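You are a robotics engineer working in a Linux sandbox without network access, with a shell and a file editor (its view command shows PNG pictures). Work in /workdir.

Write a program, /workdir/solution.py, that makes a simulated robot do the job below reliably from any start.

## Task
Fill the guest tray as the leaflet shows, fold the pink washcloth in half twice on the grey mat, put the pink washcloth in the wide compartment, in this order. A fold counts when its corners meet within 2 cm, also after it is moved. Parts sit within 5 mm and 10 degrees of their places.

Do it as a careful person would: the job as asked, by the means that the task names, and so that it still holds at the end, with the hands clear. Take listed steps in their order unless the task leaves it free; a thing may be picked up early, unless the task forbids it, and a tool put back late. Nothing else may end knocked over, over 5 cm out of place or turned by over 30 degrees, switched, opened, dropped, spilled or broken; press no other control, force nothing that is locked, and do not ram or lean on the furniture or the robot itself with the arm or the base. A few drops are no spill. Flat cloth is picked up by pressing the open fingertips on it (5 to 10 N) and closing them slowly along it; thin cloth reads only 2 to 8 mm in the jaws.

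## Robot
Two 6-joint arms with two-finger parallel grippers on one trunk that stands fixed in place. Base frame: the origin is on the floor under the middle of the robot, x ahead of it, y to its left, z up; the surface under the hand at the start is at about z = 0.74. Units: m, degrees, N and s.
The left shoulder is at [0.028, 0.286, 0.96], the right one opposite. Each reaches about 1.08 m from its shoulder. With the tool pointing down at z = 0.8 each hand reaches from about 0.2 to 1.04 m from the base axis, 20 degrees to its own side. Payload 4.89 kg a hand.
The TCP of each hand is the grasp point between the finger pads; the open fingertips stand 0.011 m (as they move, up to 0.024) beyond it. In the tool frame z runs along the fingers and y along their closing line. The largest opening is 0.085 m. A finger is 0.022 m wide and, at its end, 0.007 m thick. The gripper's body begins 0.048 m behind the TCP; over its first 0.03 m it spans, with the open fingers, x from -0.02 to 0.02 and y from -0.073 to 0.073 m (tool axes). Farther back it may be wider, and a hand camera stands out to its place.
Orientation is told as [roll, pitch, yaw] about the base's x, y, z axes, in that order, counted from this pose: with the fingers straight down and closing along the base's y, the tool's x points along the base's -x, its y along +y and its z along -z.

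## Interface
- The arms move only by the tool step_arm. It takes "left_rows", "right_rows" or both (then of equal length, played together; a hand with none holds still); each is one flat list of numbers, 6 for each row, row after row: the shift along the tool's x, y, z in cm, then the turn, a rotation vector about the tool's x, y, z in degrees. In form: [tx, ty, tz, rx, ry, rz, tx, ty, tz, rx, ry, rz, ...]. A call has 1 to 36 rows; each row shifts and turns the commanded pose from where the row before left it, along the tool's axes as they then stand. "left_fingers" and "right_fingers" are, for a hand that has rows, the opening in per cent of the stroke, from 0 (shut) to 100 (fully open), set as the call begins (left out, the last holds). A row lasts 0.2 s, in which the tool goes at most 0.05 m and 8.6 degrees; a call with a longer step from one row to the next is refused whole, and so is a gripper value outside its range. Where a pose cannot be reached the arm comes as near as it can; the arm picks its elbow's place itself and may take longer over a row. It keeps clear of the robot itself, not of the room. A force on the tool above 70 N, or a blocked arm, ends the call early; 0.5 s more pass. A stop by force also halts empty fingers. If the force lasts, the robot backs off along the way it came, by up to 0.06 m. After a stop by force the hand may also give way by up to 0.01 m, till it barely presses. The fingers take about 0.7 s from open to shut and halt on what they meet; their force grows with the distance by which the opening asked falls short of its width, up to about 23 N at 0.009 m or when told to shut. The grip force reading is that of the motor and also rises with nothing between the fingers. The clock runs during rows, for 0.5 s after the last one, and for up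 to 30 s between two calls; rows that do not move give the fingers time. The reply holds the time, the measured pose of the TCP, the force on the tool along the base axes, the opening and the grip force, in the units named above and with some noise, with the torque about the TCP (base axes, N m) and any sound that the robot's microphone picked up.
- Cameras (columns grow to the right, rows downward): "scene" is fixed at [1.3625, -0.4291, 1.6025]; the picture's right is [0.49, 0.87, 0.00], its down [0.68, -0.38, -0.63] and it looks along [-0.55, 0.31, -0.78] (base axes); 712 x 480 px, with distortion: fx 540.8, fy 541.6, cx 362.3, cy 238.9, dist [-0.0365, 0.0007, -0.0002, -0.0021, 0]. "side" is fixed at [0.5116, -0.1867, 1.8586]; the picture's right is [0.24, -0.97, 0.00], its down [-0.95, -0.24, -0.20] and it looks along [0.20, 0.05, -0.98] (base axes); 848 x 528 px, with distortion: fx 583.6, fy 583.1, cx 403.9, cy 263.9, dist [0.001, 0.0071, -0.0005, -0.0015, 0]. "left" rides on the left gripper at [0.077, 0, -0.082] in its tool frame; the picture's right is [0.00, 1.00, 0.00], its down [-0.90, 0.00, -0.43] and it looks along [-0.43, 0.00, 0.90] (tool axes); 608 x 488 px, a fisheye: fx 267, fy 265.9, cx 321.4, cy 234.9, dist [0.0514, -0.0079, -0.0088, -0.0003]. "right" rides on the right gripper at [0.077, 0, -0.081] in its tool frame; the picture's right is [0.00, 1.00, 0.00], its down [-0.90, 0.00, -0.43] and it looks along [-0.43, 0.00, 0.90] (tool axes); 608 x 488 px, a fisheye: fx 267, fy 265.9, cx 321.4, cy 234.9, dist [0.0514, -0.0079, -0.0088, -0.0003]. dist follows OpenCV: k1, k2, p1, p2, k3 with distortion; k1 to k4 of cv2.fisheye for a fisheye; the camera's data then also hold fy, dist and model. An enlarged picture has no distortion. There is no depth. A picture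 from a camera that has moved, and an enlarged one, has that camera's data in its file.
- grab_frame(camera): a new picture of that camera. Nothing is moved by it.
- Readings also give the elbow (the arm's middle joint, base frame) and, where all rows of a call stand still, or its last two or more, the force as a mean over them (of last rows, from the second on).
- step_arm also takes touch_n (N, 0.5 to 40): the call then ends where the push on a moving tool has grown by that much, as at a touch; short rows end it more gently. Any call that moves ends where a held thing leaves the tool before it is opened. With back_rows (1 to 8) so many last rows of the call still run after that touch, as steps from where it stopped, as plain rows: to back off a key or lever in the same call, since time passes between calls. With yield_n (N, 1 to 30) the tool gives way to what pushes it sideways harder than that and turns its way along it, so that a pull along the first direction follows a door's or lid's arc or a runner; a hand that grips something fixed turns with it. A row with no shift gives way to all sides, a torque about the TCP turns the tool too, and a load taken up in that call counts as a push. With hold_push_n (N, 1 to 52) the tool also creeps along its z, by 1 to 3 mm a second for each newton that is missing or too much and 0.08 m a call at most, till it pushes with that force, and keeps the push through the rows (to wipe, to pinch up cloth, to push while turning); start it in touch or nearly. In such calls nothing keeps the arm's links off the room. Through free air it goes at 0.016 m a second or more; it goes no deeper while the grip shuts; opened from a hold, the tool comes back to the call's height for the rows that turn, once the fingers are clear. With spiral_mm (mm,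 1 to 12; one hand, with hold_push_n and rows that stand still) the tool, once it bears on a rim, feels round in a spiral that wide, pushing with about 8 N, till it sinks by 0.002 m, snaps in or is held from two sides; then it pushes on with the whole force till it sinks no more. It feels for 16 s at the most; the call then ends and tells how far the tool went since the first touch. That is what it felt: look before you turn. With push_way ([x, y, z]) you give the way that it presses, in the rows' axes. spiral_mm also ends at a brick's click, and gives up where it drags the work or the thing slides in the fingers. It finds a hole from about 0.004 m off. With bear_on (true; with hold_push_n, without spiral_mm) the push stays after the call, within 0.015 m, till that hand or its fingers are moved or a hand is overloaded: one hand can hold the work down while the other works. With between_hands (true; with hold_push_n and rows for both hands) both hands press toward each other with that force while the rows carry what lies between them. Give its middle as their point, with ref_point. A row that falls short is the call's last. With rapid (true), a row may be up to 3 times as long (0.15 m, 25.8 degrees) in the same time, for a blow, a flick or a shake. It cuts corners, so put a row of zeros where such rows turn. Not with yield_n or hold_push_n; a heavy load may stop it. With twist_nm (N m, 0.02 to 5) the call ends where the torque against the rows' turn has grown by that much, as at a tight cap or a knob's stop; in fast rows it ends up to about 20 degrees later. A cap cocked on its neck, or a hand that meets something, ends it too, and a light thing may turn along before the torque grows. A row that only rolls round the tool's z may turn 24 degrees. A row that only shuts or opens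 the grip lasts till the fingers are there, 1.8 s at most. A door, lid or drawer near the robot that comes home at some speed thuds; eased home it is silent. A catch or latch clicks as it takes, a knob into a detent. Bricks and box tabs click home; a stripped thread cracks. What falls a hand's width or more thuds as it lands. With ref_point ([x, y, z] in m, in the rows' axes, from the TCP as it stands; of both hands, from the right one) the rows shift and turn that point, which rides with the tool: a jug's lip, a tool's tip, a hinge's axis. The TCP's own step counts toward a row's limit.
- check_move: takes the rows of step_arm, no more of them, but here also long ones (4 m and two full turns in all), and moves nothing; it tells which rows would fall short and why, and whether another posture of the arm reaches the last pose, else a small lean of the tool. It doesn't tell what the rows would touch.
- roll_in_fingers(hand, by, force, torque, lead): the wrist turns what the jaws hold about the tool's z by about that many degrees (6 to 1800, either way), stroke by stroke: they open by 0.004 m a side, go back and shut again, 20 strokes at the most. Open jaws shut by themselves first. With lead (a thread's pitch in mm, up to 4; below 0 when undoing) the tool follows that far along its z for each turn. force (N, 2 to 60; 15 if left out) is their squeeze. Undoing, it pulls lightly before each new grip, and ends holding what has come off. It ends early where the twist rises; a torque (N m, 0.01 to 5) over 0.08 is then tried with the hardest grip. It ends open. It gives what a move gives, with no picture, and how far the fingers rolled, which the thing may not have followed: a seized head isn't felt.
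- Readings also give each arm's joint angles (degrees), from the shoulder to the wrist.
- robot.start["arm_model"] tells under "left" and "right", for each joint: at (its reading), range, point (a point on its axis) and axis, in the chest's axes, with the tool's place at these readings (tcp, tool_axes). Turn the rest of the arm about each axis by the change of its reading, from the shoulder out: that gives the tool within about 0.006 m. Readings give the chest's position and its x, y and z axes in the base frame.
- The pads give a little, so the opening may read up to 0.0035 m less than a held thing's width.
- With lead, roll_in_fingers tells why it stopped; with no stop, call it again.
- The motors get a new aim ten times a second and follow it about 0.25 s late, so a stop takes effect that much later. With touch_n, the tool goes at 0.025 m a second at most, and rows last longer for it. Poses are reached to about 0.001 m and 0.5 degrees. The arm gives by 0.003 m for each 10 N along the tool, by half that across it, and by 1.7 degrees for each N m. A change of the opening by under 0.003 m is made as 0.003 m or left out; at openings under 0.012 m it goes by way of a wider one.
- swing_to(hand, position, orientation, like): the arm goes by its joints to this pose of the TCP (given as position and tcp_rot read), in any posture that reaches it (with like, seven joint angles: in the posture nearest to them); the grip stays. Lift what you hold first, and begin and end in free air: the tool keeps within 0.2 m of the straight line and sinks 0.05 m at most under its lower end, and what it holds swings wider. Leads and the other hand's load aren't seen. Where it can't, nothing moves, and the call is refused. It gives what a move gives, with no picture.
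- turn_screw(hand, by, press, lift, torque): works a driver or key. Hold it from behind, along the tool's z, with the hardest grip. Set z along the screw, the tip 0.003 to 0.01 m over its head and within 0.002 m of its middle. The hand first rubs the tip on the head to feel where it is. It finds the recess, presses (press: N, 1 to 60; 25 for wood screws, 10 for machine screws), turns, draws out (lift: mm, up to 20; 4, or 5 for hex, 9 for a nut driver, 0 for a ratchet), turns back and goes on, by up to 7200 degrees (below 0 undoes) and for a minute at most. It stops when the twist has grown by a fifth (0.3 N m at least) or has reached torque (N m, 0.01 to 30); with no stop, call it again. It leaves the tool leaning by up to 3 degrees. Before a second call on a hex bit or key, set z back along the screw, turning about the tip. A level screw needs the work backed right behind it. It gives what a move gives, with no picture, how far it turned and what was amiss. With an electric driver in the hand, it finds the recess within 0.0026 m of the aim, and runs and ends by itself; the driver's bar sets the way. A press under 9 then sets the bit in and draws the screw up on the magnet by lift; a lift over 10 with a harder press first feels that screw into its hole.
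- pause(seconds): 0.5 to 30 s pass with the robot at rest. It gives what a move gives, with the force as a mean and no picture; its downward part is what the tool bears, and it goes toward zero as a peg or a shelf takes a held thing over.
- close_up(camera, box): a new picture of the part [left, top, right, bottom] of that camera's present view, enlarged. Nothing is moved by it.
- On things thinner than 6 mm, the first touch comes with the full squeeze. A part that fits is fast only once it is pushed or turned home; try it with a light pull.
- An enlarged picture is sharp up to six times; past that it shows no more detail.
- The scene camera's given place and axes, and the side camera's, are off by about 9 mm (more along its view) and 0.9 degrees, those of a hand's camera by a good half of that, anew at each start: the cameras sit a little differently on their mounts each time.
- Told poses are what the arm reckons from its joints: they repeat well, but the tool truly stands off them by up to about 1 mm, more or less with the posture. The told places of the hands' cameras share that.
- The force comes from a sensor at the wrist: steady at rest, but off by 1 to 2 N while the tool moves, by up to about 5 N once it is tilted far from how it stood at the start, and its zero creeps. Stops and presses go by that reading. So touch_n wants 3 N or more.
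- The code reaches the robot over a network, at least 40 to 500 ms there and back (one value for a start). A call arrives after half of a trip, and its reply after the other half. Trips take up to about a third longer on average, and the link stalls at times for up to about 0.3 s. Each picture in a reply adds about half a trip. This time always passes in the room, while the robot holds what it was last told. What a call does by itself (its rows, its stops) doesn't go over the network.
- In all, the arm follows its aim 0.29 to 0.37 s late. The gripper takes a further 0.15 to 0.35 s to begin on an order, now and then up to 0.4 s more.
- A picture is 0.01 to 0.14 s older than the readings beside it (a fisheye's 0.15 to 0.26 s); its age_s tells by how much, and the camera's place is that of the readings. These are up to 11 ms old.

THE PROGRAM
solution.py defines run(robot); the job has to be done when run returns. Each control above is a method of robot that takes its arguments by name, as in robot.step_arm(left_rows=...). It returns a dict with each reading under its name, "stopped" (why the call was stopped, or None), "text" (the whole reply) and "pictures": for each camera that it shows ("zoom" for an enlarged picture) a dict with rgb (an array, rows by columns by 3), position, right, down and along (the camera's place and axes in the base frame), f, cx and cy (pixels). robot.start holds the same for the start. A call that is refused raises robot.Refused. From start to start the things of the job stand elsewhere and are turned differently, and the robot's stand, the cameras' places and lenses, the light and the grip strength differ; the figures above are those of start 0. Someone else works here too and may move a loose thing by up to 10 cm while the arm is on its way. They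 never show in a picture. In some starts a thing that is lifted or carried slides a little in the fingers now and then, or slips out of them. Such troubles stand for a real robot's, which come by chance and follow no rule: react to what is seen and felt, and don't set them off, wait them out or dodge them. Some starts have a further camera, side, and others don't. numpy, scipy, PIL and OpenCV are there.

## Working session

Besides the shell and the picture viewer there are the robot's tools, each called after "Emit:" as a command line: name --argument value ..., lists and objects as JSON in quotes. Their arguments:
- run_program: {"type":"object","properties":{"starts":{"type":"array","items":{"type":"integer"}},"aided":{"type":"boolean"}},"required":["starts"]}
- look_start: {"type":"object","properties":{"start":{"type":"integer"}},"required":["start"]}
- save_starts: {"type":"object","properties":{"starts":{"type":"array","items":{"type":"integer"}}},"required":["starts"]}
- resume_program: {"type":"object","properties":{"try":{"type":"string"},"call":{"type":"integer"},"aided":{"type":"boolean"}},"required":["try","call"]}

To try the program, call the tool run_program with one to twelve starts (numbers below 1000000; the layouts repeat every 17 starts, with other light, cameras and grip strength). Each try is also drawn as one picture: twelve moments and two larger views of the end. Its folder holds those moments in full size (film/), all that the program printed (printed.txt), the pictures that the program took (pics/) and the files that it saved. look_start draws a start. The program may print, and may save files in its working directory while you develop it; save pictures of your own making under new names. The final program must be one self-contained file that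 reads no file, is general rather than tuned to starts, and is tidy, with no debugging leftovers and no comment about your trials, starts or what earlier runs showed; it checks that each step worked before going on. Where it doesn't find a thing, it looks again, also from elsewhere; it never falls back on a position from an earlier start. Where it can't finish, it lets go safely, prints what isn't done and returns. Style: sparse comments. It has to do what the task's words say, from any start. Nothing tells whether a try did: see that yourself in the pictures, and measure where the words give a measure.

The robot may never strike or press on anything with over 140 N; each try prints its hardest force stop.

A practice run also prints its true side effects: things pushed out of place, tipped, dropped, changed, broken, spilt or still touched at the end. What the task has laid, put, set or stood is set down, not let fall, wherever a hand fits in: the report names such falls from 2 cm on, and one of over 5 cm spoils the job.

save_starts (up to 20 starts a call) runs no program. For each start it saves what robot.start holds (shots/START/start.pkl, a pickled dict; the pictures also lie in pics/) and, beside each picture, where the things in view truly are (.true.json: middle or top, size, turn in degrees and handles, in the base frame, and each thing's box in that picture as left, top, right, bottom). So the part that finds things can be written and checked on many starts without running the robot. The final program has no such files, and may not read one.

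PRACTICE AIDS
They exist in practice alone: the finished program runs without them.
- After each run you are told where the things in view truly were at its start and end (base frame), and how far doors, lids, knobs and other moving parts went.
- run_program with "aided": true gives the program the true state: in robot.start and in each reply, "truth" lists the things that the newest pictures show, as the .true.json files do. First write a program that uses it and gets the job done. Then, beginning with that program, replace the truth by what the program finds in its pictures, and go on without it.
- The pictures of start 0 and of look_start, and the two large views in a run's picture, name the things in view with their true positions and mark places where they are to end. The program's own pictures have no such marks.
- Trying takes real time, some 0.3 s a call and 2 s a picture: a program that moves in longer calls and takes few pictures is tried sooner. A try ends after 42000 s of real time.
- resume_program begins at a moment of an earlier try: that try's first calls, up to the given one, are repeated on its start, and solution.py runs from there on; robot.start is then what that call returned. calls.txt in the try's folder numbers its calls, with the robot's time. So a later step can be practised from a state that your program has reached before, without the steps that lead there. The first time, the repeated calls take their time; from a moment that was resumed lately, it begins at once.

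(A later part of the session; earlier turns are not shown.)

```bash
cd /workdir && ls runs | tail -16; for s in 2215 2212 2210; do echo == $s; grep -vE "^\S* ?(tray|held|review|rest)" runs/035_start$s/notes.txt | cut -c1-170 | tail -70; done
```

```text
034_start2044
034_start2045
034_start2046
034_start2049
034_start2052
034_start2055
035_start2210
035_start2212
035_start2213
035_start2215
035_start2216
035_start2218
035_start2220
035_start2222
035_start2223
035_start2226
== 2215
[236] t562 lid seated 1.183 err -0.8  1.2  0.9 lean 8.3/13 z 0.81
P Looking again: the cup lid is not where it was
P GAVE UP the cup lid could not be put in its place
[244] t582 lotio rest 1.267 score 0.47 lean 0
[244] t582 lotio rest 0.578 score 0.13 lean 89
[244] t582 condi rest 1.272 score 0.46 lean 0
[244] t582 condi rest 0.762 score 0.17 lean 89
[244] t582 lotio review 0.003 err -1.9  0.1 -0.2 lean 0.0/0 z 0.74
[248] t589 lotio at 1.378 err -2.1  0.9 -0.8 lean 0.0/0 z 0.74
[250] t593 lotio gripped 0.030 
P Looking again: TEST
STATE s255 call 255
[261] t610 condi rest 0.951 score 0.57 lean 0
[261] t610 shamp rest 0.744 score 0.46 lean 0
[265] t626 lotio seated -0.352 err 101.8 -226.3 -4.2 lean 1.5/0 z 0.746
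P [265] t626 lotio seated -0.352 err 101.8 -226.3 -4.2 lean 1.5/0 z 0.746
[265] t626 lotio rest 0.782 score 0.59 lean 0
[255] lotion bottle lies (-71 -51) foot 6 tilt 0 -> found
P [255] lotion bottle lies (-71 -51) foot 6 tilt 0 -> found
[269] t640 lotio rest 1.141 score 0.38 lean 0
[269] t640 lotio rest 1.131 score 0.52 lean 0
[269] t640 lotio rest 0.919 score 0.26 lean 0
[269] t640 lotio examined 1.141 err -0.4  1.5 -2.0 lean 0.1/0 z 0.746
P [269] t640 lotio examined 1.141 err -0.4  1.5 -2.0 lean 0.1/0 z 0.746
[273] t653 lotio at 1.349 err -0.9  1.6 -0.9 lean 0.1/0 z 0.746
[275] t656 lotio gripped 0.030 
[278] t662 lotio held 1.412 err -0.8  1.3 -1.4 lean 0.3/0 z 0.792
[278] t662 tray tray 0.812 err -1.5  1.0 -1.5 yaw 0.6 lean 0.0/0 z 0.74
[280] t666 lotio held 1.458 err -0.6  1.2 -0.9 lean 0.3/0 z 0.77
[280] t666 tray tray 0.907 err -1.0  1.0 -1.4 yaw 0.6 lean 0.0/0 z 0.74
[282] t673 lotio down 0.001 
[285] t677 lotio seated 1.395 err -0.1  1.7 -0.8 lean 0.2/0 z 0.746
[287] t683 condi rest 1.335 score 0.55 lean 0
[287] t683 condi rest 0.845 score 0.21 lean 89
[287] t683 condi review 0.003 err -2.0  1.0 -0.1 lean 0.0/0 z 0.74
[291] t690 condi at 1.368 err -1.2  1.3 -1.0 lean 0.0/0 z 0.74
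[293] t693 condi gripped 0.030 
[296] t701 condi held 1.276 err -0.8  1.4 -1.8 lean 0.8/0 z 0.821
[296] t701 tray tray 0.836 err -1.7  0.8 -1.5 yaw 0.5 lean 0.0/0 z 0.74
[298] t705 condi held 1.427 err -0.2  1.3 -0.8 lean 0.3/0 z 0.769
[298] t705 tray tray 0.856 err -0.9  0.9 -1.5 yaw 0.6 lean 0.0/0 z 0.74
   [300] stopped: stopped in row 14 (right hand): the force on the tool changed by as much as was asked; the commanded pose now lies on the row's line, as far along as 
[300] t712 condi down 0.000 
[303] t716 condi seated 1.388 err -0.2  1.6 -0.7 lean 0.1/0 z 0.746
[305] t722 shamp rest 1.124 score 0.50 lean 0
[305] t722 shamp review 0.004 err -1.6  1.0 -0.4 lean 0.0/0 z 0.74
[309] t730 shamp at 1.283 err -1.2  1.3 -0.9 lean 0.0/0 z 0.74
[311] t733 shamp gripped 0.030 
[314] t740 shamp held 1.102 err -0.5  2.1 -1.7 lean 0.8/0 z 0.821
[314] t740 tray tray 0.796 err -1.2  0.7 -1.5 yaw 0.6 lean 0.0/0 z 0.74
[316] t744 shamp held 1.220 err -1.0  1.5 -1.1 lean 0.6/0 z 0.77
[316] t744 tray tray 0.746 err -1.2  1.0 -1.5 yaw 0.6 lean 0.0/0 z 0.74
   [318] stopped: stopped in row 13 (right hand): the force on the tool changed by as much as was asked; the commanded pose now lies on the row's line, as far along as 
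[318] t751 shamp down 0.000 
[321] t756 shamp seated 1.320 err -0.7  1.9 -1.4 lean 0.2/0 z 0.746
[323] t762 tray tray 0.362 err -0.7  0.6 -1.4 yaw 0.5 lean 0.0/0 z 0.74
[323] t762 tray moved 0.351 err -0.2  0.5 -1.1 yaw 0.3 lean 0.0/0 z 0.74
P [323] t762 tray moved 0.351 err -0.2  0.5 -1.1 yaw 0.3 lean 0.0/0 z 0.74
[323] t762 brush seated 0.922 err  3.4  3.6 -8.7 yaw -5.4 lean 9.9/0 z 0.76
[323] t762 dish seated 1.368 err -0.7  1.4 -0.5 yaw -0.3 lean 0.7/0 z 0.746
[323] t762 soap seated 1.563 err -0.1  1.2 -3.0 yaw 0.2 lean 0.0/0 z 0.758
[323] t762 balm seated 1.328 err -0.8  0.9 -1.5 lean 0.9/0 z 0.746
[323] t762 lotio seated 1.245 err -1.1  1.7  0.1 lean 0.1/0 z 0.746
[323] t762 condi seated 1.262 err -0.2  1.2 -1.4 lean 0.2/0 z 0.746
[323] t762 shamp seated 1.167 err -0.5  2.0 -1.2 lean 0.4/0 z 0.746
[327] t778 tray tray 0.531 err -1.3  1.0 -1.5 yaw 0.6 lean 0.0/0 z 0.74
[327] t778 tray moved 0.523 err -1.3  1.0 -1.6 yaw 0.6 lean 0.0/0 z 0.74
P [327] t778 tray moved 0.523 err -1.3  1.0 -1.6 yaw 0.6 lean 0.0/0 z 0.74
[327] t778 brush seated 1.115 err  5.8  5.9 -15.5 yaw -1.9 lean 0.0/0 z 0.76
P real 1785 s, calls 328
== 2212
P [154] cup lid lies (64 -52) foot 72 tilt 11 -> found
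   [167] stopped: stopped in row 8 (right hand): the force on the tool changed by as much as was asked; the commanded pose now lies on the row's line, as far along as t
[173] t407 lid seated 1.254 err -0.1 -0.7  0.8 lean 8.2/11 z 0.813
P Looking again: the cup lid is not where it was
STATE s178 call 178
[184] t426 lotio rest 1.015 score 0.66 lean 0
[184] t426 condi rest 1.158 score 0.61 lean 0
[184] t426 shamp rest 0.908 score 0.54 lean 0
[188] t442 lid seated 1.256 err -0.0 -0.8  0.1 lean 8.2/11 z 0.813
[178] cup lid lies (65 -53) foot 72 tilt 11 -> found
P [178] cup lid lies (65 -53) foot 72 tilt 11 -> found
   [191] stopped: stopped in row 8 (right hand): the force on the tool changed by as much as was asked; the commanded pose now lies on the row's line, as far along as t
[197] t465 lid seated 1.266 err -0.0 -0.7 -0.1 lean 8.4/11 z 0.813
   [200] stopped: stopped in row 8 (right hand): the force on the tool changed by as much as was asked; the commanded pose now lies on the row's line, as far along as t
[206] t488 lid seated 1.246 err  0.5 -0.5  0.3 lean 8.5/11 z 0.813
P Looking again: the cup lid is not where it was
STATE s211 call 211
[217] t507 lotio rest 1.082 score 0.66 lean 0
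[217] t507 condi rest 1.148 score 0.59 lean 0
[217] t507 shamp rest 0.915 score 0.53 lean 0
[221] t522 lid seated 1.240 err  0.6 -0.6  0.4 lean 8.3/11 z 0.813
[211] cup lid lies (64 -53) foot 72 tilt 11 -> found
P [211] cup lid lies (64 -53) foot 72 tilt 11 -> found
   [224] stopped: stopped in row 8 (right hand): the force on the tool changed by as much as was asked; the commanded pose now lies on the row's line, as far along as t
[230] t545 lid seated 1.212 err  0.2 -1.8 -0.8 lean 9.6/11 z 0.812
   [233] stopped: stopped in row 9 (right hand): the force on the tool changed by as much as was asked; the commanded pose now lies on the row's line, as far along as t
[239] t568 lid seated 1.292 err -0.3 -0.6  0.2 lean 7.8/11 z 0.812
P Looking again: the cup lid is not where it was
P GAVE UP the cup lid could not be put in its place
[247] t586 lotio rest 1.236 score 0.46 lean 0
[247] t586 shamp rest 1.186 score 0.45 lean 0
[247] t586 lotio review 0.001 err  0.1 -1.4  0.3 lean 0.0/0 z 0.74
[251] t593 lotio at 1.358 err  0.4 -0.9 -0.5 lean 0.0/0 z 0.74
[253] t596 lotio gripped 0.030 
[256] t605 lotio held 1.335 err  0.4 -0.9 -1.2 lean 0.4/0 z 0.791
[256] t605 tray tray 0.997 err  0.8 -0.7 -0.8 yaw -0.5 lean 0.0/0 z 0.74
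[258] t608 lotio held 1.385 err  0.5 -1.1 -0.2 lean 0.5/0 z 0.77
[258] t608 tray tray 0.990 err  1.1 -0.4 -0.7 yaw -0.4 lean 0.0/0 z 0.74
   [260] stopped: stopped in row 13 (right hand): the force on the tool changed by as much as was asked; the commanded pose now lies on the row's line, as far along as 
[260] t614 lotio down -0.000 
[263] t618 lotio seated 1.357 err  0.1 -0.8 -0.6 lean 0.3/0 z 0.746
[265] t624 condi rest 1.344 score 0.46 lean 0
[265] t624 condi review 0.001 err -0.8 -0.8 -0.0 lean 0.0/0 z 0.74
[269] t631 condi at 1.345 err -0.0  0.1 -0.4 lean 0.0/0 z 0.74
[271] t635 condi gripped 0.029 
[274] t642 condi held 1.350 err  0.4 -0.3 -0.6 lean 0.7/0 z 0.821
[274] t642 tray tray 0.955 err  0.4 -0.7 -0.8 yaw -0.5 lean 0.0/0 z 0.74
[276] t646 condi held 1.456 err  0.7 -0.5 -0.4 lean 0.2/0 z 0.769
[276] t646 tray tray 1.000 err  0.8 -0.3 -0.5 yaw -0.4 lean 0.0/0 z 0.74
   [278] stopped: stopped in row 13 (right hand): the force on the tool changed by as much as was asked; the commanded pose now lies on the row's line, as far along as 
[278] t652 condi down -0.000 
[281] t656 condi seated 1.391 err  0.5 -1.2 -0.2 lean 0.1/0 z 0.746
[283] t662 shamp rest 1.165 score 0.45 lean 0
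[283] t662 shamp review 0.000 err -0.2 -0.9 -0.1 lean 0.0/0 z 0.74
[287] t669 shamp at 1.333 err -0.1 -0.2 -0.5 lean 0.0/0 z 0.74
[289] t672 shamp gripped 0.030 
[292] t680 shamp held 1.064 err  0.4 -0.7 -0.1 lean 0.9/1 z 0.821
[292] t680 tray tray 0.955 err  0.4 -0.5 -0.8 yaw -0.5 lean 0.0/0 z 0.74
[294] t683 shamp held 1.259 err  1.0 -1.2 -0.6 lean 0.3/0 z 0.77
[294] t683 tray tray 1.000 err  0.7 -0.6 -0.7 yaw -0.5 lean 0.0/0 z 0.74
   [296] stopped: stopped in row 13 (right hand): the force on the tool changed by as much as was asked; the commanded pose now lies on the row's line, as far along as 
[296] t689 shamp down 0.000 
[299] t693 shamp seated 1.265 err  0.6 -0.4  0.2 lean 0.4/0 z 0.746
[301] t699 tray tray 0.990 err  0.6 -1.0 -0.9 yaw -0.5 lean 0.0/0 z 0.74
[301] t699 brush seated 1.191 err -0.1 -1.3 -0.8 yaw -0.2 lean 0.0/0 z 0.746
[301] t699 balm seated 1.364 err -0.3 -1.0 -0.2 lean 0.8/0 z 0.746
[301] t699 lotio seated 1.205 err -0.7 -1.3 -0.7 lean 0.2/0 z 0.746
[301] t699 condi seated 1.217 err  0.1 -1.8 -0.8 lean 0.1/0 z 0.746
[301] t699 shamp seated 1.206 err -0.1 -1.2 -0.2 lean 0.1/0 z 0.746
P real 1633 s, calls 302
== 2210
[264] t617 lotio at 1.441 err  0.2 -0.8  0.2 lean 0.0/0 z 0.74
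[266] t620 lotio gripped 0.030 
[269] t629 lotio held 1.331 err -0.2 -2.0 -0.0 lean 0.2/0 z 0.79
[269] t629 tray tray 0.944 err  0.3 -1.6 -0.0 yaw -0.3 lean 0.0/0 z 0.74
[271] t633 lotio held 1.387 err  0.1 -0.8  0.4 lean 0.1/0 z 0.77
[271] t633 tray tray 0.927 err  0.5 -1.1  0.0 yaw -0.3 lean 0.0/0 z 0.74
   [273] stopped: stopped in row 13 (right hand): the force on the tool changed by as much as was asked; the commanded pose now lies on the row's line, as far along as 
[273] t639 lotio down 0.000 
[276] t643 lotio seated 1.361 err  0.0 -0.7  0.2 lean 0.3/0 z 0.746
[278] t649 condi rest 1.349 score 0.44 lean 0
[278] t649 shamp rest 1.168 score 0.43 lean 0
[278] t649 condi review 0.002 err -0.1 -0.8  0.1 lean 0.0/0 z 0.74
[282] t657 condi at 1.410 err  0.1 -0.3  0.3 lean 0.0/0 z 0.74
[284] t660 condi gripped 0.030 
[287] t668 condi held 1.379 err -0.3 -1.5  0.5 lean 0.6/0 z 0.819
[287] t668 tray tray 0.955 err  0.3 -1.2 -0.0 yaw -0.3 lean 0.0/0 z 0.74
[289] t671 condi held 1.426 err  0.3 -1.5 -0.7 lean 0.2/0 z 0.769
[289] t671 tray tray 0.894 err  0.6 -1.4 -0.1 yaw -0.2 lean 0.0/0 z 0.74
   [291] stopped: stopped in row 14 (right hand): the force on the tool changed by as much as was asked; the commanded pose now lies on the row's line, as far along as 
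[291] t678 condi down 0.000 
[294] t682 condi seated 1.393 err -0.0 -0.9  0.1 lean 0.3/0 z 0.746
[296] t687 shamp rest 1.096 score 0.38 lean 0
[296] t687 shamp rest 0.316 score 0.02 lean 89
[296] t687 shamp review 0.001 err  0.0 -0.7  0.0 lean 0.0/0 z 0.74
[300] t695 shamp at 1.373 err  0.5 -0.5  0.5 lean 0.0/0 z 0.74
[302] t698 shamp gripped 0.030 
P Looking again: TEST
STATE s307 call 307
[317] t726 shamp seated -0.219 err 106.2 -198.0  4.0 lean 14.0/0 z 0.746
P [317] t726 shamp seated -0.219 err 106.2 -198.0  4.0 lean 14.0/0 z 0.746
[317] t726 shamp rest 0.861 score 0.50 lean 0
[307] shampoo bottle lies (-148 -26) foot 6 tilt 0 -> found
P [307] shampoo bottle lies (-148 -26) foot 6 tilt 0 -> found
[321] t741 shamp rest 1.114 score 0.29 lean 0
[321] t741 shamp examined 1.114 err -0.3 -0.6 -0.4 lean 0.2/0 z 0.746
P [321] t741 shamp examined 1.114 err -0.3 -0.6 -0.4 lean 0.2/0 z 0.746
[325] t752 shamp at 1.255 err -0.1 -1.1  0.1 lean 0.2/0 z 0.746
[327] t756 shamp gripped 0.030 
[330] t762 shamp held 1.209 err -0.7 -0.9 -0.5 lean 0.2/0 z 0.819
[330] t762 tray tray 0.950 err  0.5 -1.3 -0.0 yaw -0.4 lean 0.0/0 z 0.74
[332] t766 shamp held 1.319 err -0.1 -1.2 -0.3 lean 0.2/0 z 0.771
[332] t766 tray tray 0.954 err  0.7 -1.5 -0.0 yaw -0.2 lean 0.0/0 z 0.74
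   [334] stopped: stopped in row 13 (right hand): the force on the tool changed by as much as was asked; the commanded pose now lies on the row's line, as far along as 
[334] t772 shamp down 0.000 
[337] t776 shamp seated 1.264 err  0.5 -0.6  0.1 lean 0.3/0 z 0.746
[339] t782 tray tray 0.781 err  0.0 -0.8  0.1 yaw -0.5 lean 0.0/0 z 0.74
[339] t782 brush seated 1.178 err -0.2 -0.4  0.0 yaw 0.3 lean 0.7/0 z 0.746
[339] t782 dish seated 1.232 err  0.4  1.5 -0.5 yaw -0.0 lean 11.1/11 z 0.746
[339] t782 balm seated 1.336 err  0.3 -1.0 -0.0 lean 0.1/0 z 0.746
[339] t782 lid seated 1.391 err  0.2 -0.6 -0.2 lean 0.3/0 z 0.814
[339] t782 lotio seated 1.244 err -0.7  0.3  0.8 lean 0.4/0 z 0.746
[339] t782 condi seated 1.238 err -0.4 -0.6  0.1 lean 0.1/0 z 0.746
[339] t782 shamp seated 1.171 err -0.1 -0.1  0.3 lean 0.3/0 z 0.746
[343] t798 tray tray 0.911 err  0.5 -1.2  0.0 yaw -0.4 lean 0.0/0 z 0.74
[343] t798 dish seated 1.399 err  0.2 -0.7 -0.2 yaw 0.0 lean 11.2/11 z 0.746
STATE s343 call 343
[353] t817 dish seated 1.234 err  0.2 -0.2 -0.1 yaw 0.1 lean 11.3/11 z 0.746
[343] soap dish lies (138 -53) foot 6 tilt 11 -> found
P [343] soap dish lies (138 -53) foot 6 tilt 11 -> found
   [356] stopped: stopped in row 12 (right hand): the force on the tool changed by as much as was asked; the commanded pose now lies on the row's line, as far along as 
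[362] t843 dish seated 1.223 err -0.2  0.0 -0.2 yaw 0.2 lean 0.2/0 z 0.746
[364] t849 tray tray 0.667 err  0.1 -1.0  0.0 yaw -0.3 lean 0.0/0 z 0.74
[364] t849 brush seated 1.135 err -0.4 -0.3  0.1 yaw 0.3 lean 0.4/0 z 0.746
[364] t849 balm seated 1.364 err  0.3 -1.0  0.0 lean 0.1/0 z 0.746
[364] t849 lid seated 1.405 err  0.1 -0.6  0.3 lean 0.0/0 z 0.814
[364] t849 lotio seated 1.246 err -0.1  0.1  0.2 lean 0.1/0 z 0.746
[364] t849 condi seated 1.240 err -0.6 -0.5  0.7 lean 0.2/0 z 0.746
[364] t849 shamp seated 1.157 err  0.0  0.0  0.2 lean 0.5/0 z 0.746
[364] t849 dish seated 1.268 err -0.2 -0.3 -0.2 yaw 0.2 lean 0.1/0 z 0.746
P real 1948 s, calls 365
```

```bash
cd /workdir && for d in runs/035_start*; do echo == $d; grep -E "^\[[0-9]+\] [a-z ]+ lies|GAVE UP" $d/notes.txt | uniq -f1 | cut -c1-110 | awk '!s[$2$3$5$6]++' | head -12; done; cat dbg.py | head -70
```

```text
== runs/035_start2210
[66] soap dish lies (131 -56) foot 20 tilt 0 -> home
[89] guest soap lies (-18 -50) foot 6 tilt 90 -> found
P GAVE UP too many searches for guest soap
[181] rinsing cup lies (77 -59) foot 0 tilt 40 -> found
[307] shampoo bottle lies (-148 -26) foot 6 tilt 0 -> found
[343] soap dish lies (138 -53) foot 6 tilt 11 -> found
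== runs/035_start2212
[31] nail brush lies (71 -31) foot 20 tilt 0 -> found
[74] soap dish lies (-82 -159) foot 0 tilt 90 -> LOST
P GAVE UP the soap dish was not found
[154] cup lid lies (64 -52) foot 72 tilt 11 -> found
[178] cup lid lies (65 -53) foot 72 tilt 11 -> found
[211] cup lid lies (64 -53) foot 72 tilt 11 -> found
P GAVE UP the cup lid could not be put in its place
== runs/035_start2213
[31] nail brush lies (56 -60) foot 20 tilt 0 -> found
[74] soap dish lies (-55 -54) foot 6 tilt 0 -> found
[208] conditioner bottle lies (-82 -14) foot 6 tilt 0 -> found
[268] shampoo bottle lies (-118 20) foot 6 tilt 0 -> found
== runs/035_start2215
[31] nail brush lies (82 12) foot 20 tilt 0 -> home
[108] rinsing cup lies (-174 -79) foot 28 tilt 0 -> found
[151] cup lid lies (67 -51) foot 70 tilt 13 -> found
[175] cup lid lies (68 -52) foot 69 tilt 14 -> found
[208] cup lid lies (67 -52) foot 70 tilt 13 -> found
P GAVE UP the cup lid could not be put in its place
[255] lotion bottle lies (-71 -51) foot 6 tilt 0 -> found
== runs/035_start2216
[67] guest soap lies (139 -48) foot 18 tilt 0 -> home
[127] cup lid lies (63 -51) foot 73 tilt 0 -> home
[168] conditioner bottle lies (-50 19) foot 4 tilt 90 -> found
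[228] shampoo bottle lies (-77 -16) foot 6 tilt 0 -> found
== runs/035_start2218
[49] soap dish lies (-75 -69) foot 6 tilt 18 -> found
[163] cup lid lies (309 -91) foot 0 tilt 0 -> found
[218] conditioner bottle lies (-4 20) foot 6 tilt 0 -> found
[261] shampoo bottle lies (73 85) foot 8 tilt 75 -> LOST
P GAVE UP the shampoo bottle was not found
== runs/035_start2220
[31] nail brush lies (124 35) foot 20 tilt 0 -> found
[89] soap dish lies (138 -52) foot 6 tilt 0 -> home
[166] cup lid lies (-146 61) foot 6 tilt 0 -> found
[209] lotion bottle lies (104 51) foot 18 tilt 90 -> found
P GAVE UP no way was found to take the lotion bottle
[242] conditioner bottle lies (102 187) foot -6 tilt 90 -> found
== runs/035_start2222
[68] guest soap lies (-19 59) foot 6 tilt 20 -> found
[111] lip balm lies (229 80) foot -1 tilt 82 -> found
[167] rinsing cup lies (61 -51) foot 6 tilt 0 -> home
[244] shampoo bottle lies (169 93) foot 28 tilt 0 -> found
== runs/035_start2223
[50] soap dish lies (98 138) foot 0 tilt 24 -> found
[107] lip balm lies (125 57) foot 19 tilt 90 -> found
[168] rinsing cup lies (121 8) foot 11 tilt 60 -> found
P GAVE UP no way was found to take the rinsing cup
[243] lip balm lies (152 20) foot 6 tilt 10 -> LOST
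P GAVE UP the lip balm was not found
== runs/035_start2226
[58] soap dish lies (60 -79) foot 17 tilt 10 -> found
[101] guest soap lies (44 -64) foot 20 tilt 0 -> found
[144] lip balm lies (100 -4) foot 20 tilt 0 -> found
[187] rinsing cup lies (-21 -57) foot 6 tilt 0 -> found


# ---- development harness
import pickle, time
class Spy:
    def __init__(s,robot):
        s.r=robot; s.start=robot.start; s.Refused=robot.Refused; s.log=[]; s.st=robot.start; s.truth={}; s.tag=''; s.n=0; s.t0=time.time(); s.note(robot.start)
    def note(s,r):
        for t in r.get('truth') or []: s.truth[t['name'].replace('travel ','')]=t
    def __getattr__(s,name):
        def f(**kw):
            r=getattr(s.r,name)(**kw); s.note(r); s.n+=1
            if 't' in r: s.st=r
            if r.get('stopped'): log('   [%d] stopped: %s'%(s.n,r['stopped'][:150]),'as much as was asked' not in r['stopped'] and 'sank' not in r['stopped'])
            for p in (r.get('pictures') or {}).values():
                s.log.append(dict(cam=kw.get('camera'),tag=s.tag,n=s.n,pic=p,st={k:v for k,v in s.st.items() if k not in('pictures','text','truth','arm_model')},truth=r.get('truth')))
            return r
        return f
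    def tpose(s,name):
        t=s.truth[name]
        if 'top' in t: return frame(t['top'][:2]+[TABLE_Z],yaw=t['yaw'])
        return frame(t['centre'][:2]+[t['foot_top_z'][0]],yaw=t['yaw'])
    def aim(s,cam,pt,half,tag=''):
        c=s.cams[cam] if hasattr(s,'cams') and 'cams' in s.__dict__ else s.start['pictures'][cam]
        d=np.array(pt)-c['position']; z=d@c['along']; u=c['cx']+c['f']*(d@c['right'])/z; v=c['cy']+c['f']*(d@c['down'])/z
        w=c['f']*half/z; H,W=c['rgb'].shape[:2]; s.tag=tag
        return s.close_up(camera=cam,box=[int(x) for x in (max(0,u-w*W/H),max(0,v-w),min(W,u+w*W/H),min(H,v+w))])
    def save(s):
        pickle.dump(s.log,open('log.pkl','wb')); print('real %.0f s, calls %d'%(time.time()-s.t0,s.n))
SPY=[None]; LOUD=()
def log(t,loud):
    open('notes.txt','a').write(t+'\n')
    if loud: print(t.split(' l(')[0].split(' r(')[0])
def note(tag,body,pose,value,extra=None):
    spy=SPY[0]; t=spy.truth.get(body.name); txt=''
    if t and isinstance(extra,View) and 'centre' in t:
        mid=carry(pose,UP*t['size'][2]/2); e=(mid-np.array(t['centre']))*1e3
        txt='err %4.1f %4.1f %4.1f'%tuple(e)
        if not getattr(body,'round',False): txt+=' yaw %.1f'%wrap(yaw_of(pose)-t['yaw'],180)
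        txt+=' lean %.1f/%s z %s'%(lean_of(pose),t['tilt'],t['foot_top_z'][0])
    if isinstance(extra,View):
        l=spy.log[-1]; l['tag']+=' '+tag; l.setdefault('over',[]).append((body.name,pose)); l['mount']=extra.camera.mount.copy(); l['wood']=extra.camera.wood
    odd=tag in('spiral','slid','examined','moved') or (tag in('at','held','seated') and value<.8) or (tag=='review' and value>.015)
    if tag=='rest': txt='score %.2f lean %d'%(extra,lean_of(pose))
    elif isinstance(extra,View) and t and 'centre' in t and tag=='held' and np.abs(e).max()>4: odd=1
    log('[%d] t%.0f %s %s %.3f %s'%(spy.n,spy.st['t'],body.name.split()[0 if 'bottle' in body.name else 1][:5],tag,value,txt),odd)
PRM=dict(shift=.007,flap1=.003,side1=.002,z1=.02,flap2=.007,proud=.0035,z2=.03,x2=-.003,open3=.064,z3=.032)
def note_sides(s): log('   sides %s'%(s*1e3).round().astype(int).ravel().tolist(),0)
def note_cloth(tag,F,outline=None,view=None):
    spy=SPY[0]; t=spy.truth.get('pink washcloth'); txt=''; st=spy.st
    if t:
        c=np.array(t['own_corners']); c=carry(inverse(F.axes),c); d=np.linalg.norm(c[:,None,:2]-c[None,:,:2],axis=2).max()
        txt=' '.join('(%d %d %d)'%tuple(x) for x in (c*1000).round())+' top %d'%((t['top_z']-.74)*1e3)+(' SPREAD %d'%(d*1e3) if d<.1 else '')
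    if outline is not None:
        txt+=' est '+' '.join('(%d %d)'%tuple((p*1e3).round()[:2]) for p in (outline if len(outline)==1 else [corner(outline,*k) for k in ((-1,1),(-1,-1),(1,-1),(1,1))]))
        l=spy.log[-1]; l['tag']+=' '+tag; l['outline']=outline; l['axes']=F.axes; l['mount']=view.camera.mount.copy(); l['wood']=view.camera.wood
    else:
        for h in SIDE:
            p=F.tip(h)
            if p[2]<.26: txt+=' %s(%d %d %d) w%.1f F%s'%(h[0],*(p*1e3).round(),st[h+'_opening']*1e3,np.round(st[h+'_wrist_force']).astype(int).tolist())
        if tag in SHOTS and t: spy.aim('scene',np.array(t['centre'])+[0,0,.01],.12,tag)
    log('[%d] t%.0f %s %s'%(spy.n,st['t'],tag,txt),tag in LOUD)
SHOTS=()
def snap(table,tag):
    spy=SPY[0]
    s=dict(n=spy.n,cams={h:(c.mount.tolist(),[float(x) for x in c.wood]) for h,c in table.rig.cameras.items()},at={b.name:p.tolist() for b,p in table.at.items()},seated=[b.name for b in table.seated],trodden=[t[::9].tolist() for t in table.trodden])
    open('state_%s.py'%tag,'w').write('\nSTATE=%r\n'%s); log('STATE %s call %d'%(tag,spy.n),0)
def restore(robot):
    spy=SPY[0]=Spy(robot); pics={}
    for c in ('scene','left','right'):
```

```bash
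cd /workdir && cat meas.py; cat m032.txt | head -30; for d in runs/034_start*; do echo == $d; grep -E "SPREAD" $d/notes.txt | grep -E "glance|stroke|away" | cut -c1-130 | tail -12; done
```

```text
import sys,numpy as np
exec(open('solution.py').read())
P=[SHAMPOO,CONDITIONER,LOTION,BRUSH,BALM,CUP,DISH,SOAP,LID]
for l in open(sys.argv[1]):
    a,b,c,d=(np.array(x.split(),float) for x in l.split('|'))
    T=frame((a[1],a[2],.74),yaw=a[3]); b=b.reshape(-1,3); d=d.reshape(4,3)*1e3
    e=[np.linalg.norm(carry(T@p.seat,p.middle)-x)*1e3 for p,x in zip(P,b)]
    D=np.linalg.norm(d[:,None]-d[None],axis=2); H=np.linalg.norm(d[:,None,:2]-d[None,:,:2],axis=2)
    print(int(a[0]),'parts max %.1f mm, %.0f deg'%(max(e),np.abs(wrap(c-a[3],180)).max()),'| corners flat %.0f, 3D max %.0f'%(H.max(),D.max()),'| fold1 pairs %.0f %.0f fold2 pairs %.0f %.0f'%(D[0,3],D[1,2],D[0,1],D[2,3]),'| from centroid %.0f'%np.linalg.norm(d-d.mean(0),axis=1).max())
1707 .878 -.219 -85 | .953 -.266 .787 .957 -.314 .787 .961 -.362 .787 .902 -.297 .76 .909 -.368 .774 .833 -.287 .784 .838 -.361 .757 .838 -.361 .769 .833 -.286 .828 | -85 -85 -85 | .789 -.211 .758 .793 -.213 .753 .8 -.215 .749 .803 -.209 .77
1708 .917 -.224 -92 | .986 -.278 .787 .984 -.326 .787 .982 -.375 .787 .932 -.303 .76 .93 -.375 .774 .863 -.286 .784 .861 -.36 .757 .862 -.359 .769 .865 -.285 .828 | -92 -92 -92 | .839 -.2 .759 .837 -.196 .754 .844 -.194 .749 .849 -.199 .768
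1709 .901 -.318 -81 | .978 -.36 .787 .986 -.407 .787 .993 -.454 .787 .93 -.393 .76 .941 -.465 .774 .86 -.387 .784 .871 -.461 .757 .871 -.461 .769 .861 -.388 .828 | 99 -81 -81 | .82 -.309 .757 .824 -.308 .753 .831 -.309 .749 .834 -.312 .77
1710 .843 -.342 88 | .775 -.286 .787 .776 -.239 .787 .778 -.191 .787 .829 -.263 .76 .83 -.19 .774 .898 -.28 .784 .9 -.205 .757 .899 -.205 .769 .898 -.28 .828 | -91 -91 -92 | .759 -.474 .758 .763 -.475 .753 .771 -.471 .749 .771 -.472 .77
1711 .905 -.27 -88 | .977 -.32 .787 .979 -.369 .787 .979 -.417 .787 .926 -.347 .76 .928 -.42 .774 .855 -.334 .784 .857 -.409 .757 .857 -.408 .769 .855 -.333 .828 | -88 92 92 | .824 -.253 .756 .83 -.258 .754 .838 -.259 .749 .836 -.254 .769
1712 .904 -.24 87 | .838 -.183 .787 .839 -.135 .787 .843 -.087 .787 .891 -.16 .76 .894 -.087 .774 .959 -.18 .784 .963 -.104 .757 .963 -.105 .769 .959 -.18 .828 | -93 -93 -93 | .821 -.37 .757 .823 -.369 .752 .831 -.373 .749 .831 -.374 .77
1713 .879 -.186 86 | .813 -.129 .787 .816 -.081 .787 .819 -.033 .787 .867 -.106 .76 .871 -.035 .774 .934 -.127 .784 .939 -.052 .757 .94 -.052 .769 .936 -.126 .828 | 87 87 -94 | .792 -.316 .758 .801 -.316 .753 .808 -.318 .749 .803 -.317 .769
1714 .883 -.198 -85 | .957 -.245 .787 .962 -.293 .787 .966 -.34 .787 .908 -.276 .76 .915 -.348 .774 .838 -.266 .784 .844 -.341 .757 .843 -.34 .769 .837 -.265 .828 | -85 -85 95 | .798 -.186 .758 .799 -.186 .753 .809 -.186 .749 .807 -.186 .769
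1715 .92 -.279 72 | .869 -.207 .787 .884 -.162 .787 .899 -.116 .787 .927 -.198 .76 .949 -.13 .774 .988 -.234 .784 1.012 -.164 .757 1.011 -.164 .769 .989 -.234 .828 | 73 -108 -107 | .804 -.389 .76 .805 -.394 .753 .814 -.394 .749 .815 -.391 .769
1716 .897 -.133 -91 | .966 -.187 .787 .964 -.235 .787 .963 -.283 .787 .913 -.213 .76 .911 -.284 .774 .844 -.194 .784 .842 -.27 .757 .842 -.27 .769 .844 -.195 .828 | 89 -91 -91 | .813 -.116 .757 .82 -.119 .754 .828 -.117 .749 .827 -.116 .769
1717 .858 -.238 -85 | .932 -.285 .787 .937 -.334 .787 .94 -.381 .787 .882 -.316 .76 .888 -.387 .774 .812 -.306 .784 .817 -.379 .757 .816 -.379 .769 .812 -.305 .828 | -85 -86 -85 | .782 -.228 .76 .781 -.232 .754 .785 -.228 .749 .795 -.227 .77
1718 .908 -.192 -92 | .976 -.247 .787 .975 -.296 .787 .973 -.343 .787 .924 -.271 .76 .921 -.344 .774 .855 -.253 .784 .853 -.327 .757 .851 -.328 .769 .855 -.253 .828 | -92 -92 88 | .829 -.172 .757 .83 -.173 .752 .84 -.177 .749 .84 -.173 .77
== runs/034_start2042
[250] t550 away (-11 -132 20) (-8 -130 14) (-9 -123 6) (-18 -126 26) top 38 SPREAD 10 l(-65 -103 127) w66.7 F[0, -1, 0]
[252] t553 glance (-11 -132 20) (-8 -130 14) (-9 -123 6) (-18 -126 26) top 38 SPREAD 10 est (-133 -2) (-140 -130) (-11 -132) (4 -1
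[256] t563 stroke (-11 -135 19) (-8 -131 14) (-9 -123 6) (-17 -129 25) top 37 SPREAD 12 l(-72 -98 91) w20.0 F[0, 0, 0]
[258] t566 glance (-11 -135 19) (-8 -131 14) (-9 -123 6) (-17 -129 25) top 37 SPREAD 12 est (-133 -4) (-141 -130) (-11 -134) (5 -3
[262] t578 stroke (-11 -135 19) (-8 -131 14) (-9 -123 6) (-16 -129 25) top 37 SPREAD 12 l(-20 -122 100) w4.3 F[0, 0, 0]
[266] t588 glance (-11 -135 19) (-8 -131 14) (-9 -123 6) (-16 -129 25) top 37 SPREAD 12 est (-135 -2) (-141 -129) (-12 -134) (6 -2
[282] t627 away (-77 -61 18) (-75 -63 13) (-64 -63 9) (-67 -62 29) top 37 SPREAD 13 r(-46 -13 126) w58.1 F[0, 0, -1]
[284] t632 glance (-77 -61 18) (-75 -63 13) (-64 -63 9) (-67 -62 29) top 37 SPREAD 13 est (-74 69) (-76 -63) (59 -72) (60 61)
[288] t646 stroke (-78 -61 18) (-75 -63 13) (-65 -63 9) (-68 -62 28) top 37 SPREAD 13 r(-56 -52 100) w3.5 F[0, 0, -1]
[290] t652 glance (-78 -61 18) (-75 -63 13) (-65 -63 9) (-68 -62 28) top 37 SPREAD 13 est (-73 69) (-76 -63) (59 -73) (61 61)
== runs/034_start2043
[233] t498 away (-18 -141 21) (-11 -129 15) (-15 -125 6) (-25 -131 25) top 38 SPREAD 16 l(-73 -103 126) w66.0 F[0, 0, 0]
[235] t501 glance (-18 -141 21) (-11 -129 15) (-15 -125 6) (-25 -131 25) top 38 SPREAD 16 est (-137 -4) (-145 -129) (-15 -140) (1 
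[239] t510 stroke (-17 -137 21) (-11 -129 15) (-15 -125 6) (-24 -125 25) top 35 SPREAD 13 l(-75 -33 91) w20.0 F[0, 0, 0]
[241] t514 glance (-17 -137 21) (-11 -129 15) (-15 -125 6) (-24 -125 25) top 35 SPREAD 13 est (-137 -3) (-145 -130) (-15 -136) (0 
[245] t525 stroke (-17 -138 20) (-11 -129 15) (-15 -125 6) (-23 -127 25) top 35 SPREAD 13 l(-24 -119 99) w3.2 F[0, 0, 0]
[249] t534 glance (-17 -138 20) (-11 -129 15) (-15 -125 6) (-23 -127 25) top 35 SPREAD 13 est (-136 -1) (-143 -130) (-12 -136) (5 
[265] t571 away (-76 -55 26) (-72 -56 18) (-69 -47 9) (-70 -52 52) top 53 SPREAD 10 r(-47 -13 126) w58.0 F[-2, 0, 1]
[267] t576 glance (-76 -55 26) (-72 -56 18) (-69 -47 9) (-70 -52 52) top 53 SPREAD 10 est (-73 70) (-75 -59) (51 -77) (57 64)
[271] t589 stroke (-87 -55 19) (-83 -58 14) (-75 -56 9) (-75 -52 29) top 36 SPREAD 12 r(-55 -48 100) w4.0 F[-1, 1, 0]
[273] t594 glance (-87 -55 19) (-83 -58 14) (-75 -56 9) (-75 -52 29) top 36 SPREAD 12 est (-72 73) (-85 -56) (51 -77) (57 64)
== runs/034_start2044
[237] t495 away (-8 -135 20) (-7 -129 14) (-8 -124 6) (-11 -127 25) top 39 SPREAD 10 l(-68 -101 126) w66.5 F[1, -2, 0]
[239] t498 glance (-8 -135 20) (-7 -129 14) (-8 -124 6) (-11 -127 25) top 39 SPREAD 10 est (-132 -6) (-138 -130) (-8 -133) (7 -1)
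[243] t509 stroke (-8 -135 19) (-7 -129 13) (-8 -124 6) (-10 -127 25) top 38 SPREAD 10 l(-21 -118 100) w4.3 F[0, -2, 0]
[247] t518 glance (-8 -135 19) (-7 -129 13) (-8 -124 6) (-10 -127 25) top 38 SPREAD 10 est (-134 -6) (-139 -131) (-6 -136) (11 -2)
[263] t555 away (-84 -58 18) (-80 -57 13) (-71 -59 9) (-72 -58 30) top 38 SPREAD 12 r(-48 -13 127) w58.8 F[1, 0, -2]
[265] t560 glance (-84 -58 18) (-80 -57 13) (-71 -59 9) (-72 -58 30) top 38 SPREAD 12 est (-75 72) (-84 -60) (51 -76) (58 63)
[269] t573 stroke (-85 -58 17) (-80 -56 13) (-72 -59 9) (-73 -58 29) top 38 SPREAD 12 r(-64 -49 99) w4.8 F[1, 0, 0]
[271] t579 glance (-85 -58 17) (-80 -56 13) (-72 -59 9) (-73 -58 29) top 38 SPREAD 12 est (-74 72) (-85 -60) (51 -77) (58 63)
== runs/034_start2045
[237] t580 away (-12 -127 24) (-12 -128 14) (-7 -122 6) (-15 -115 27) top 38 SPREAD 13 l(-69 -98 126) w66.4 F[1, 0, 0]
[239] t583 glance (-12 -127 24) (-12 -128 14) (-7 -122 6) (-15 -115 27) top 38 SPREAD 13 est (-136 2) (-140 -130) (-10 -127) (4 5)
[243] t593 stroke (-12 -131 23) (-12 -131 13) (-7 -122 6) (-15 -120 27) top 38 SPREAD 11 l(-75 -100 91) w20.4 F[1, 0, 0]
[245] t597 glance (-12 -131 23) (-12 -131 13) (-7 -122 6) (-15 -120 27) top 38 SPREAD 11 est (-136 -1) (-141 -130) (-11 -130) (4 3
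[249] t607 stroke (-12 -134 22) (-12 -134 12) (-7 -122 6) (-15 -123 26) top 39 SPREAD 13 l(-75 -96 91) w20.4 F[1, 0, 0]
[251] t611 glance (-12 -134 22) (-12 -134 12) (-7 -122 6) (-15 -123 26) top 39 SPREAD 13 est (-136 -3) (-142 -131) (-11 -134) (5 0
[255] t623 stroke (-12 -134 20) (-12 -134 11) (-7 -122 6) (-14 -125 25) top 38 SPREAD 13 l(-24 -119 98) w3.9 F[1, 0, 0]
[259] t633 glance (-12 -134 20) (-12 -134 11) (-7 -122 6) (-14 -125 25) top 38 SPREAD 13 est (-137 -2) (-141 -131) (-9 -133) (8 0)
[275] t676 away (-79 -57 18) (-79 -57 12) (-67 -61 9) (-70 -58 30) top 41 SPREAD 11 r(-46 -13 126) w58.5 F[0, 0, -1]
[277] t682 glance (-79 -57 18) (-79 -57 12) (-67 -61 9) (-70 -58 30) top 41 SPREAD 11 est (-82 61) (-79 -60) (58 -70) (53 66)
[281] t696 stroke (-80 -58 18) (-79 -58 12) (-67 -61 9) (-70 -57 29) top 41 SPREAD 12 r(-59 -49 100) w4.5 F[0, -1, 0]
[283] t702 glance (-80 -58 18) (-79 -58 12) (-67 -61 9) (-70 -57 29) top 41 SPREAD 12 est (-82 62) (-79 -59) (57 -70) (53 66)
== runs/034_start2046
== runs/034_start2049
[230] t563 glance (-11 -128 22) (-14 -132 13) (-10 -123 6) (-16 -121 27) top 39 SPREAD 11 est (-138 -3) (-142 -131) (-10 -131) (2 
[234] t573 stroke (-11 -132 21) (-14 -134 12) (-10 -123 6) (-16 -128 26) top 39 SPREAD 11 l(-78 -102 91) w20.3 F[0, 0, -1]
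[236] t577 glance (-11 -132 21) (-14 -134 12) (-10 -123 6) (-16 -128 26) top 39 SPREAD 11 est (-138 -7) (-142 -132) (-11 -133) (4 
[240] t587 stroke (-11 -132 20) (-14 -135 12) (-10 -123 6) (-16 -129 26) top 38 SPREAD 12 l(-78 -100 91) w19.9 F[0, 0, -1]
[242] t591 glance (-11 -132 20) (-14 -135 12) (-10 -123 6) (-16 -129 26) top 38 SPREAD 12 est (-138 -8) (-143 -132) (-12 -133) (4 
[246] t601 stroke (-11 -132 20) (-14 -135 12) (-10 -123 6) (-15 -130 27) top 38 SPREAD 12 l(-78 -99 91) w20.3 F[0, 0, -1]
[250] t613 stroke (-11 -133 20) (-14 -135 11) (-10 -123 6) (-15 -131 26) top 38 SPREAD 12 l(-26 -123 100) w4.7 F[0, 1, -1]
[254] t624 glance (-11 -133 20) (-14 -135 11) (-10 -123 6) (-15 -131 26) top 38 SPREAD 12 est (-137 -6) (-142 -131) (-11 -132) (5 
[270] t667 away (-72 -59 21) (-75 -54 12) (-67 -51 9) (-71 -58 45) top 50 SPREAD 9 r(-46 -12 127) w58.3 F[1, 0, 1]
[272] t672 glance (-72 -59 21) (-75 -54 12) (-67 -51 9) (-71 -58 45) top 50 SPREAD 9 est (-83 65) (-74 -65) (53 -70) (49 65)
[276] t687 stroke (-77 -64 19) (-81 -59 13) (-70 -54 9) (-72 -61 29) top 41 SPREAD 12 r(-54 -54 100) w4.4 F[1, 0, 0]
[278] t692 glance (-77 -64 19) (-81 -59 13) (-70 -54 9) (-72 -61 29) top 41 SPREAD 12 est (-84 67) (-80 -63) (54 -71) (48 65)
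== runs/034_start2052
[252] t525 away (-13 -134 21) (-7 -127 16) (-8 -122 6) (-17 -126 26) top 36 SPREAD 13 l(-71 -100 127) w66.1 F[0, 0, -1]
[254] t527 glance (-13 -134 21) (-7 -127 16) (-8 -122 6) (-17 -126 26) top 36 SPREAD 13 est (-135 -1) (-140 -127) (-11 -132) (4 1)
[258] t538 stroke (-13 -134 20) (-7 -127 15) (-8 -122 6) (-16 -126 25) top 36 SPREAD 13 l(-19 -116 100) w3.6 F[0, 0, -1]
[262] t547 glance (-13 -134 20) (-7 -127 15) (-8 -122 6) (-16 -126 25) top 36 SPREAD 13 est (-136 0) (-139 -127) (-11 -133) (8 1)
[278] t583 away (-79 -61 18) (-76 -65 13) (-66 -67 9) (-67 -61 30) top 36 SPREAD 13 r(-47 -14 127) w58.9 F[0, 0, -1]
[280] t588 glance (-79 -61 18) (-76 -65 13) (-66 -67 9) (-67 -61 30) top 36 SPREAD 13 est (-79 67) (-78 -63) (55 -73) (56 62)
[284] t601 stroke (-80 -61 18) (-76 -66 13) (-66 -67 9) (-67 -62 28) top 36 SPREAD 14 r(-58 -51 100) w4.9 F[0, 0, 0]
[286] t606 glance (-80 -61 18) (-76 -66 13) (-66 -67 9) (-67 -62 28) top 36 SPREAD 14 est (-79 67) (-78 -63) (55 -73) (56 62)
== runs/034_start2055
[235] t559 away (-6 -130 21) (-4 -128 15) (-3 -123 6) (-6 -121 26) top 36 SPREAD 9 l(-66 -99 126) w65.9 F[0, 0, 0]
[237] t562 glance (-6 -130 21) (-4 -128 15) (-3 -123 6) (-6 -121 26) top 36 SPREAD 9 est (-131 0) (-132 -129) (-2 -128) (7 4)
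[241] t572 stroke (-6 -133 22) (-4 -129 15) (-3 -123 6) (-7 -123 26) top 34 SPREAD 10 l(-67 -93 90) w19.5 F[0, -1, -1]
[243] t576 glance (-6 -133 22) (-4 -129 15) (-3 -123 6) (-7 -123 26) top 34 SPREAD 10 est (-131 -1) (-132 -129) (-2 -131) (8 2)
[247] t588 stroke (-6 -133 20) (-3 -129 14) (-3 -123 6) (-6 -124 25) top 35 SPREAD 10 l(-16 -117 98) w3.1 F[0, 0, 0]
[251] t598 glance (-6 -133 20) (-3 -129 14) (-3 -123 6) (-6 -124 25) top 35 SPREAD 10 est (-134 -2) (-136 -131) (-1 -132) (12 1)
[267] t642 away (-74 -60 18) (-73 -59 13) (-64 -57 9) (-59 -66 30) top 38 SPREAD 15 r(-46 -13 126) w58.1 F[0, 0, 0]
[269] t647 glance (-74 -60 18) (-73 -59 13) (-64 -57 9) (-59 -66 30) top 38 SPREAD 15 est (-83 68) (-74 -68) (60 -64) (53 72)
[273] t662 stroke (-74 -62 19) (-73 -59 14) (-64 -57 9) (-60 -66 28) top 36 SPREAD 14 r(-54 -57 100) w4.3 F[1, 0, -1]
[275] t667 glance (-74 -62 19) (-73 -59 14) (-64 -57 9) (-60 -66 28) top 36 SPREAD 14 est (-83 66) (-75 -68) (60 -65) (52 71)
```

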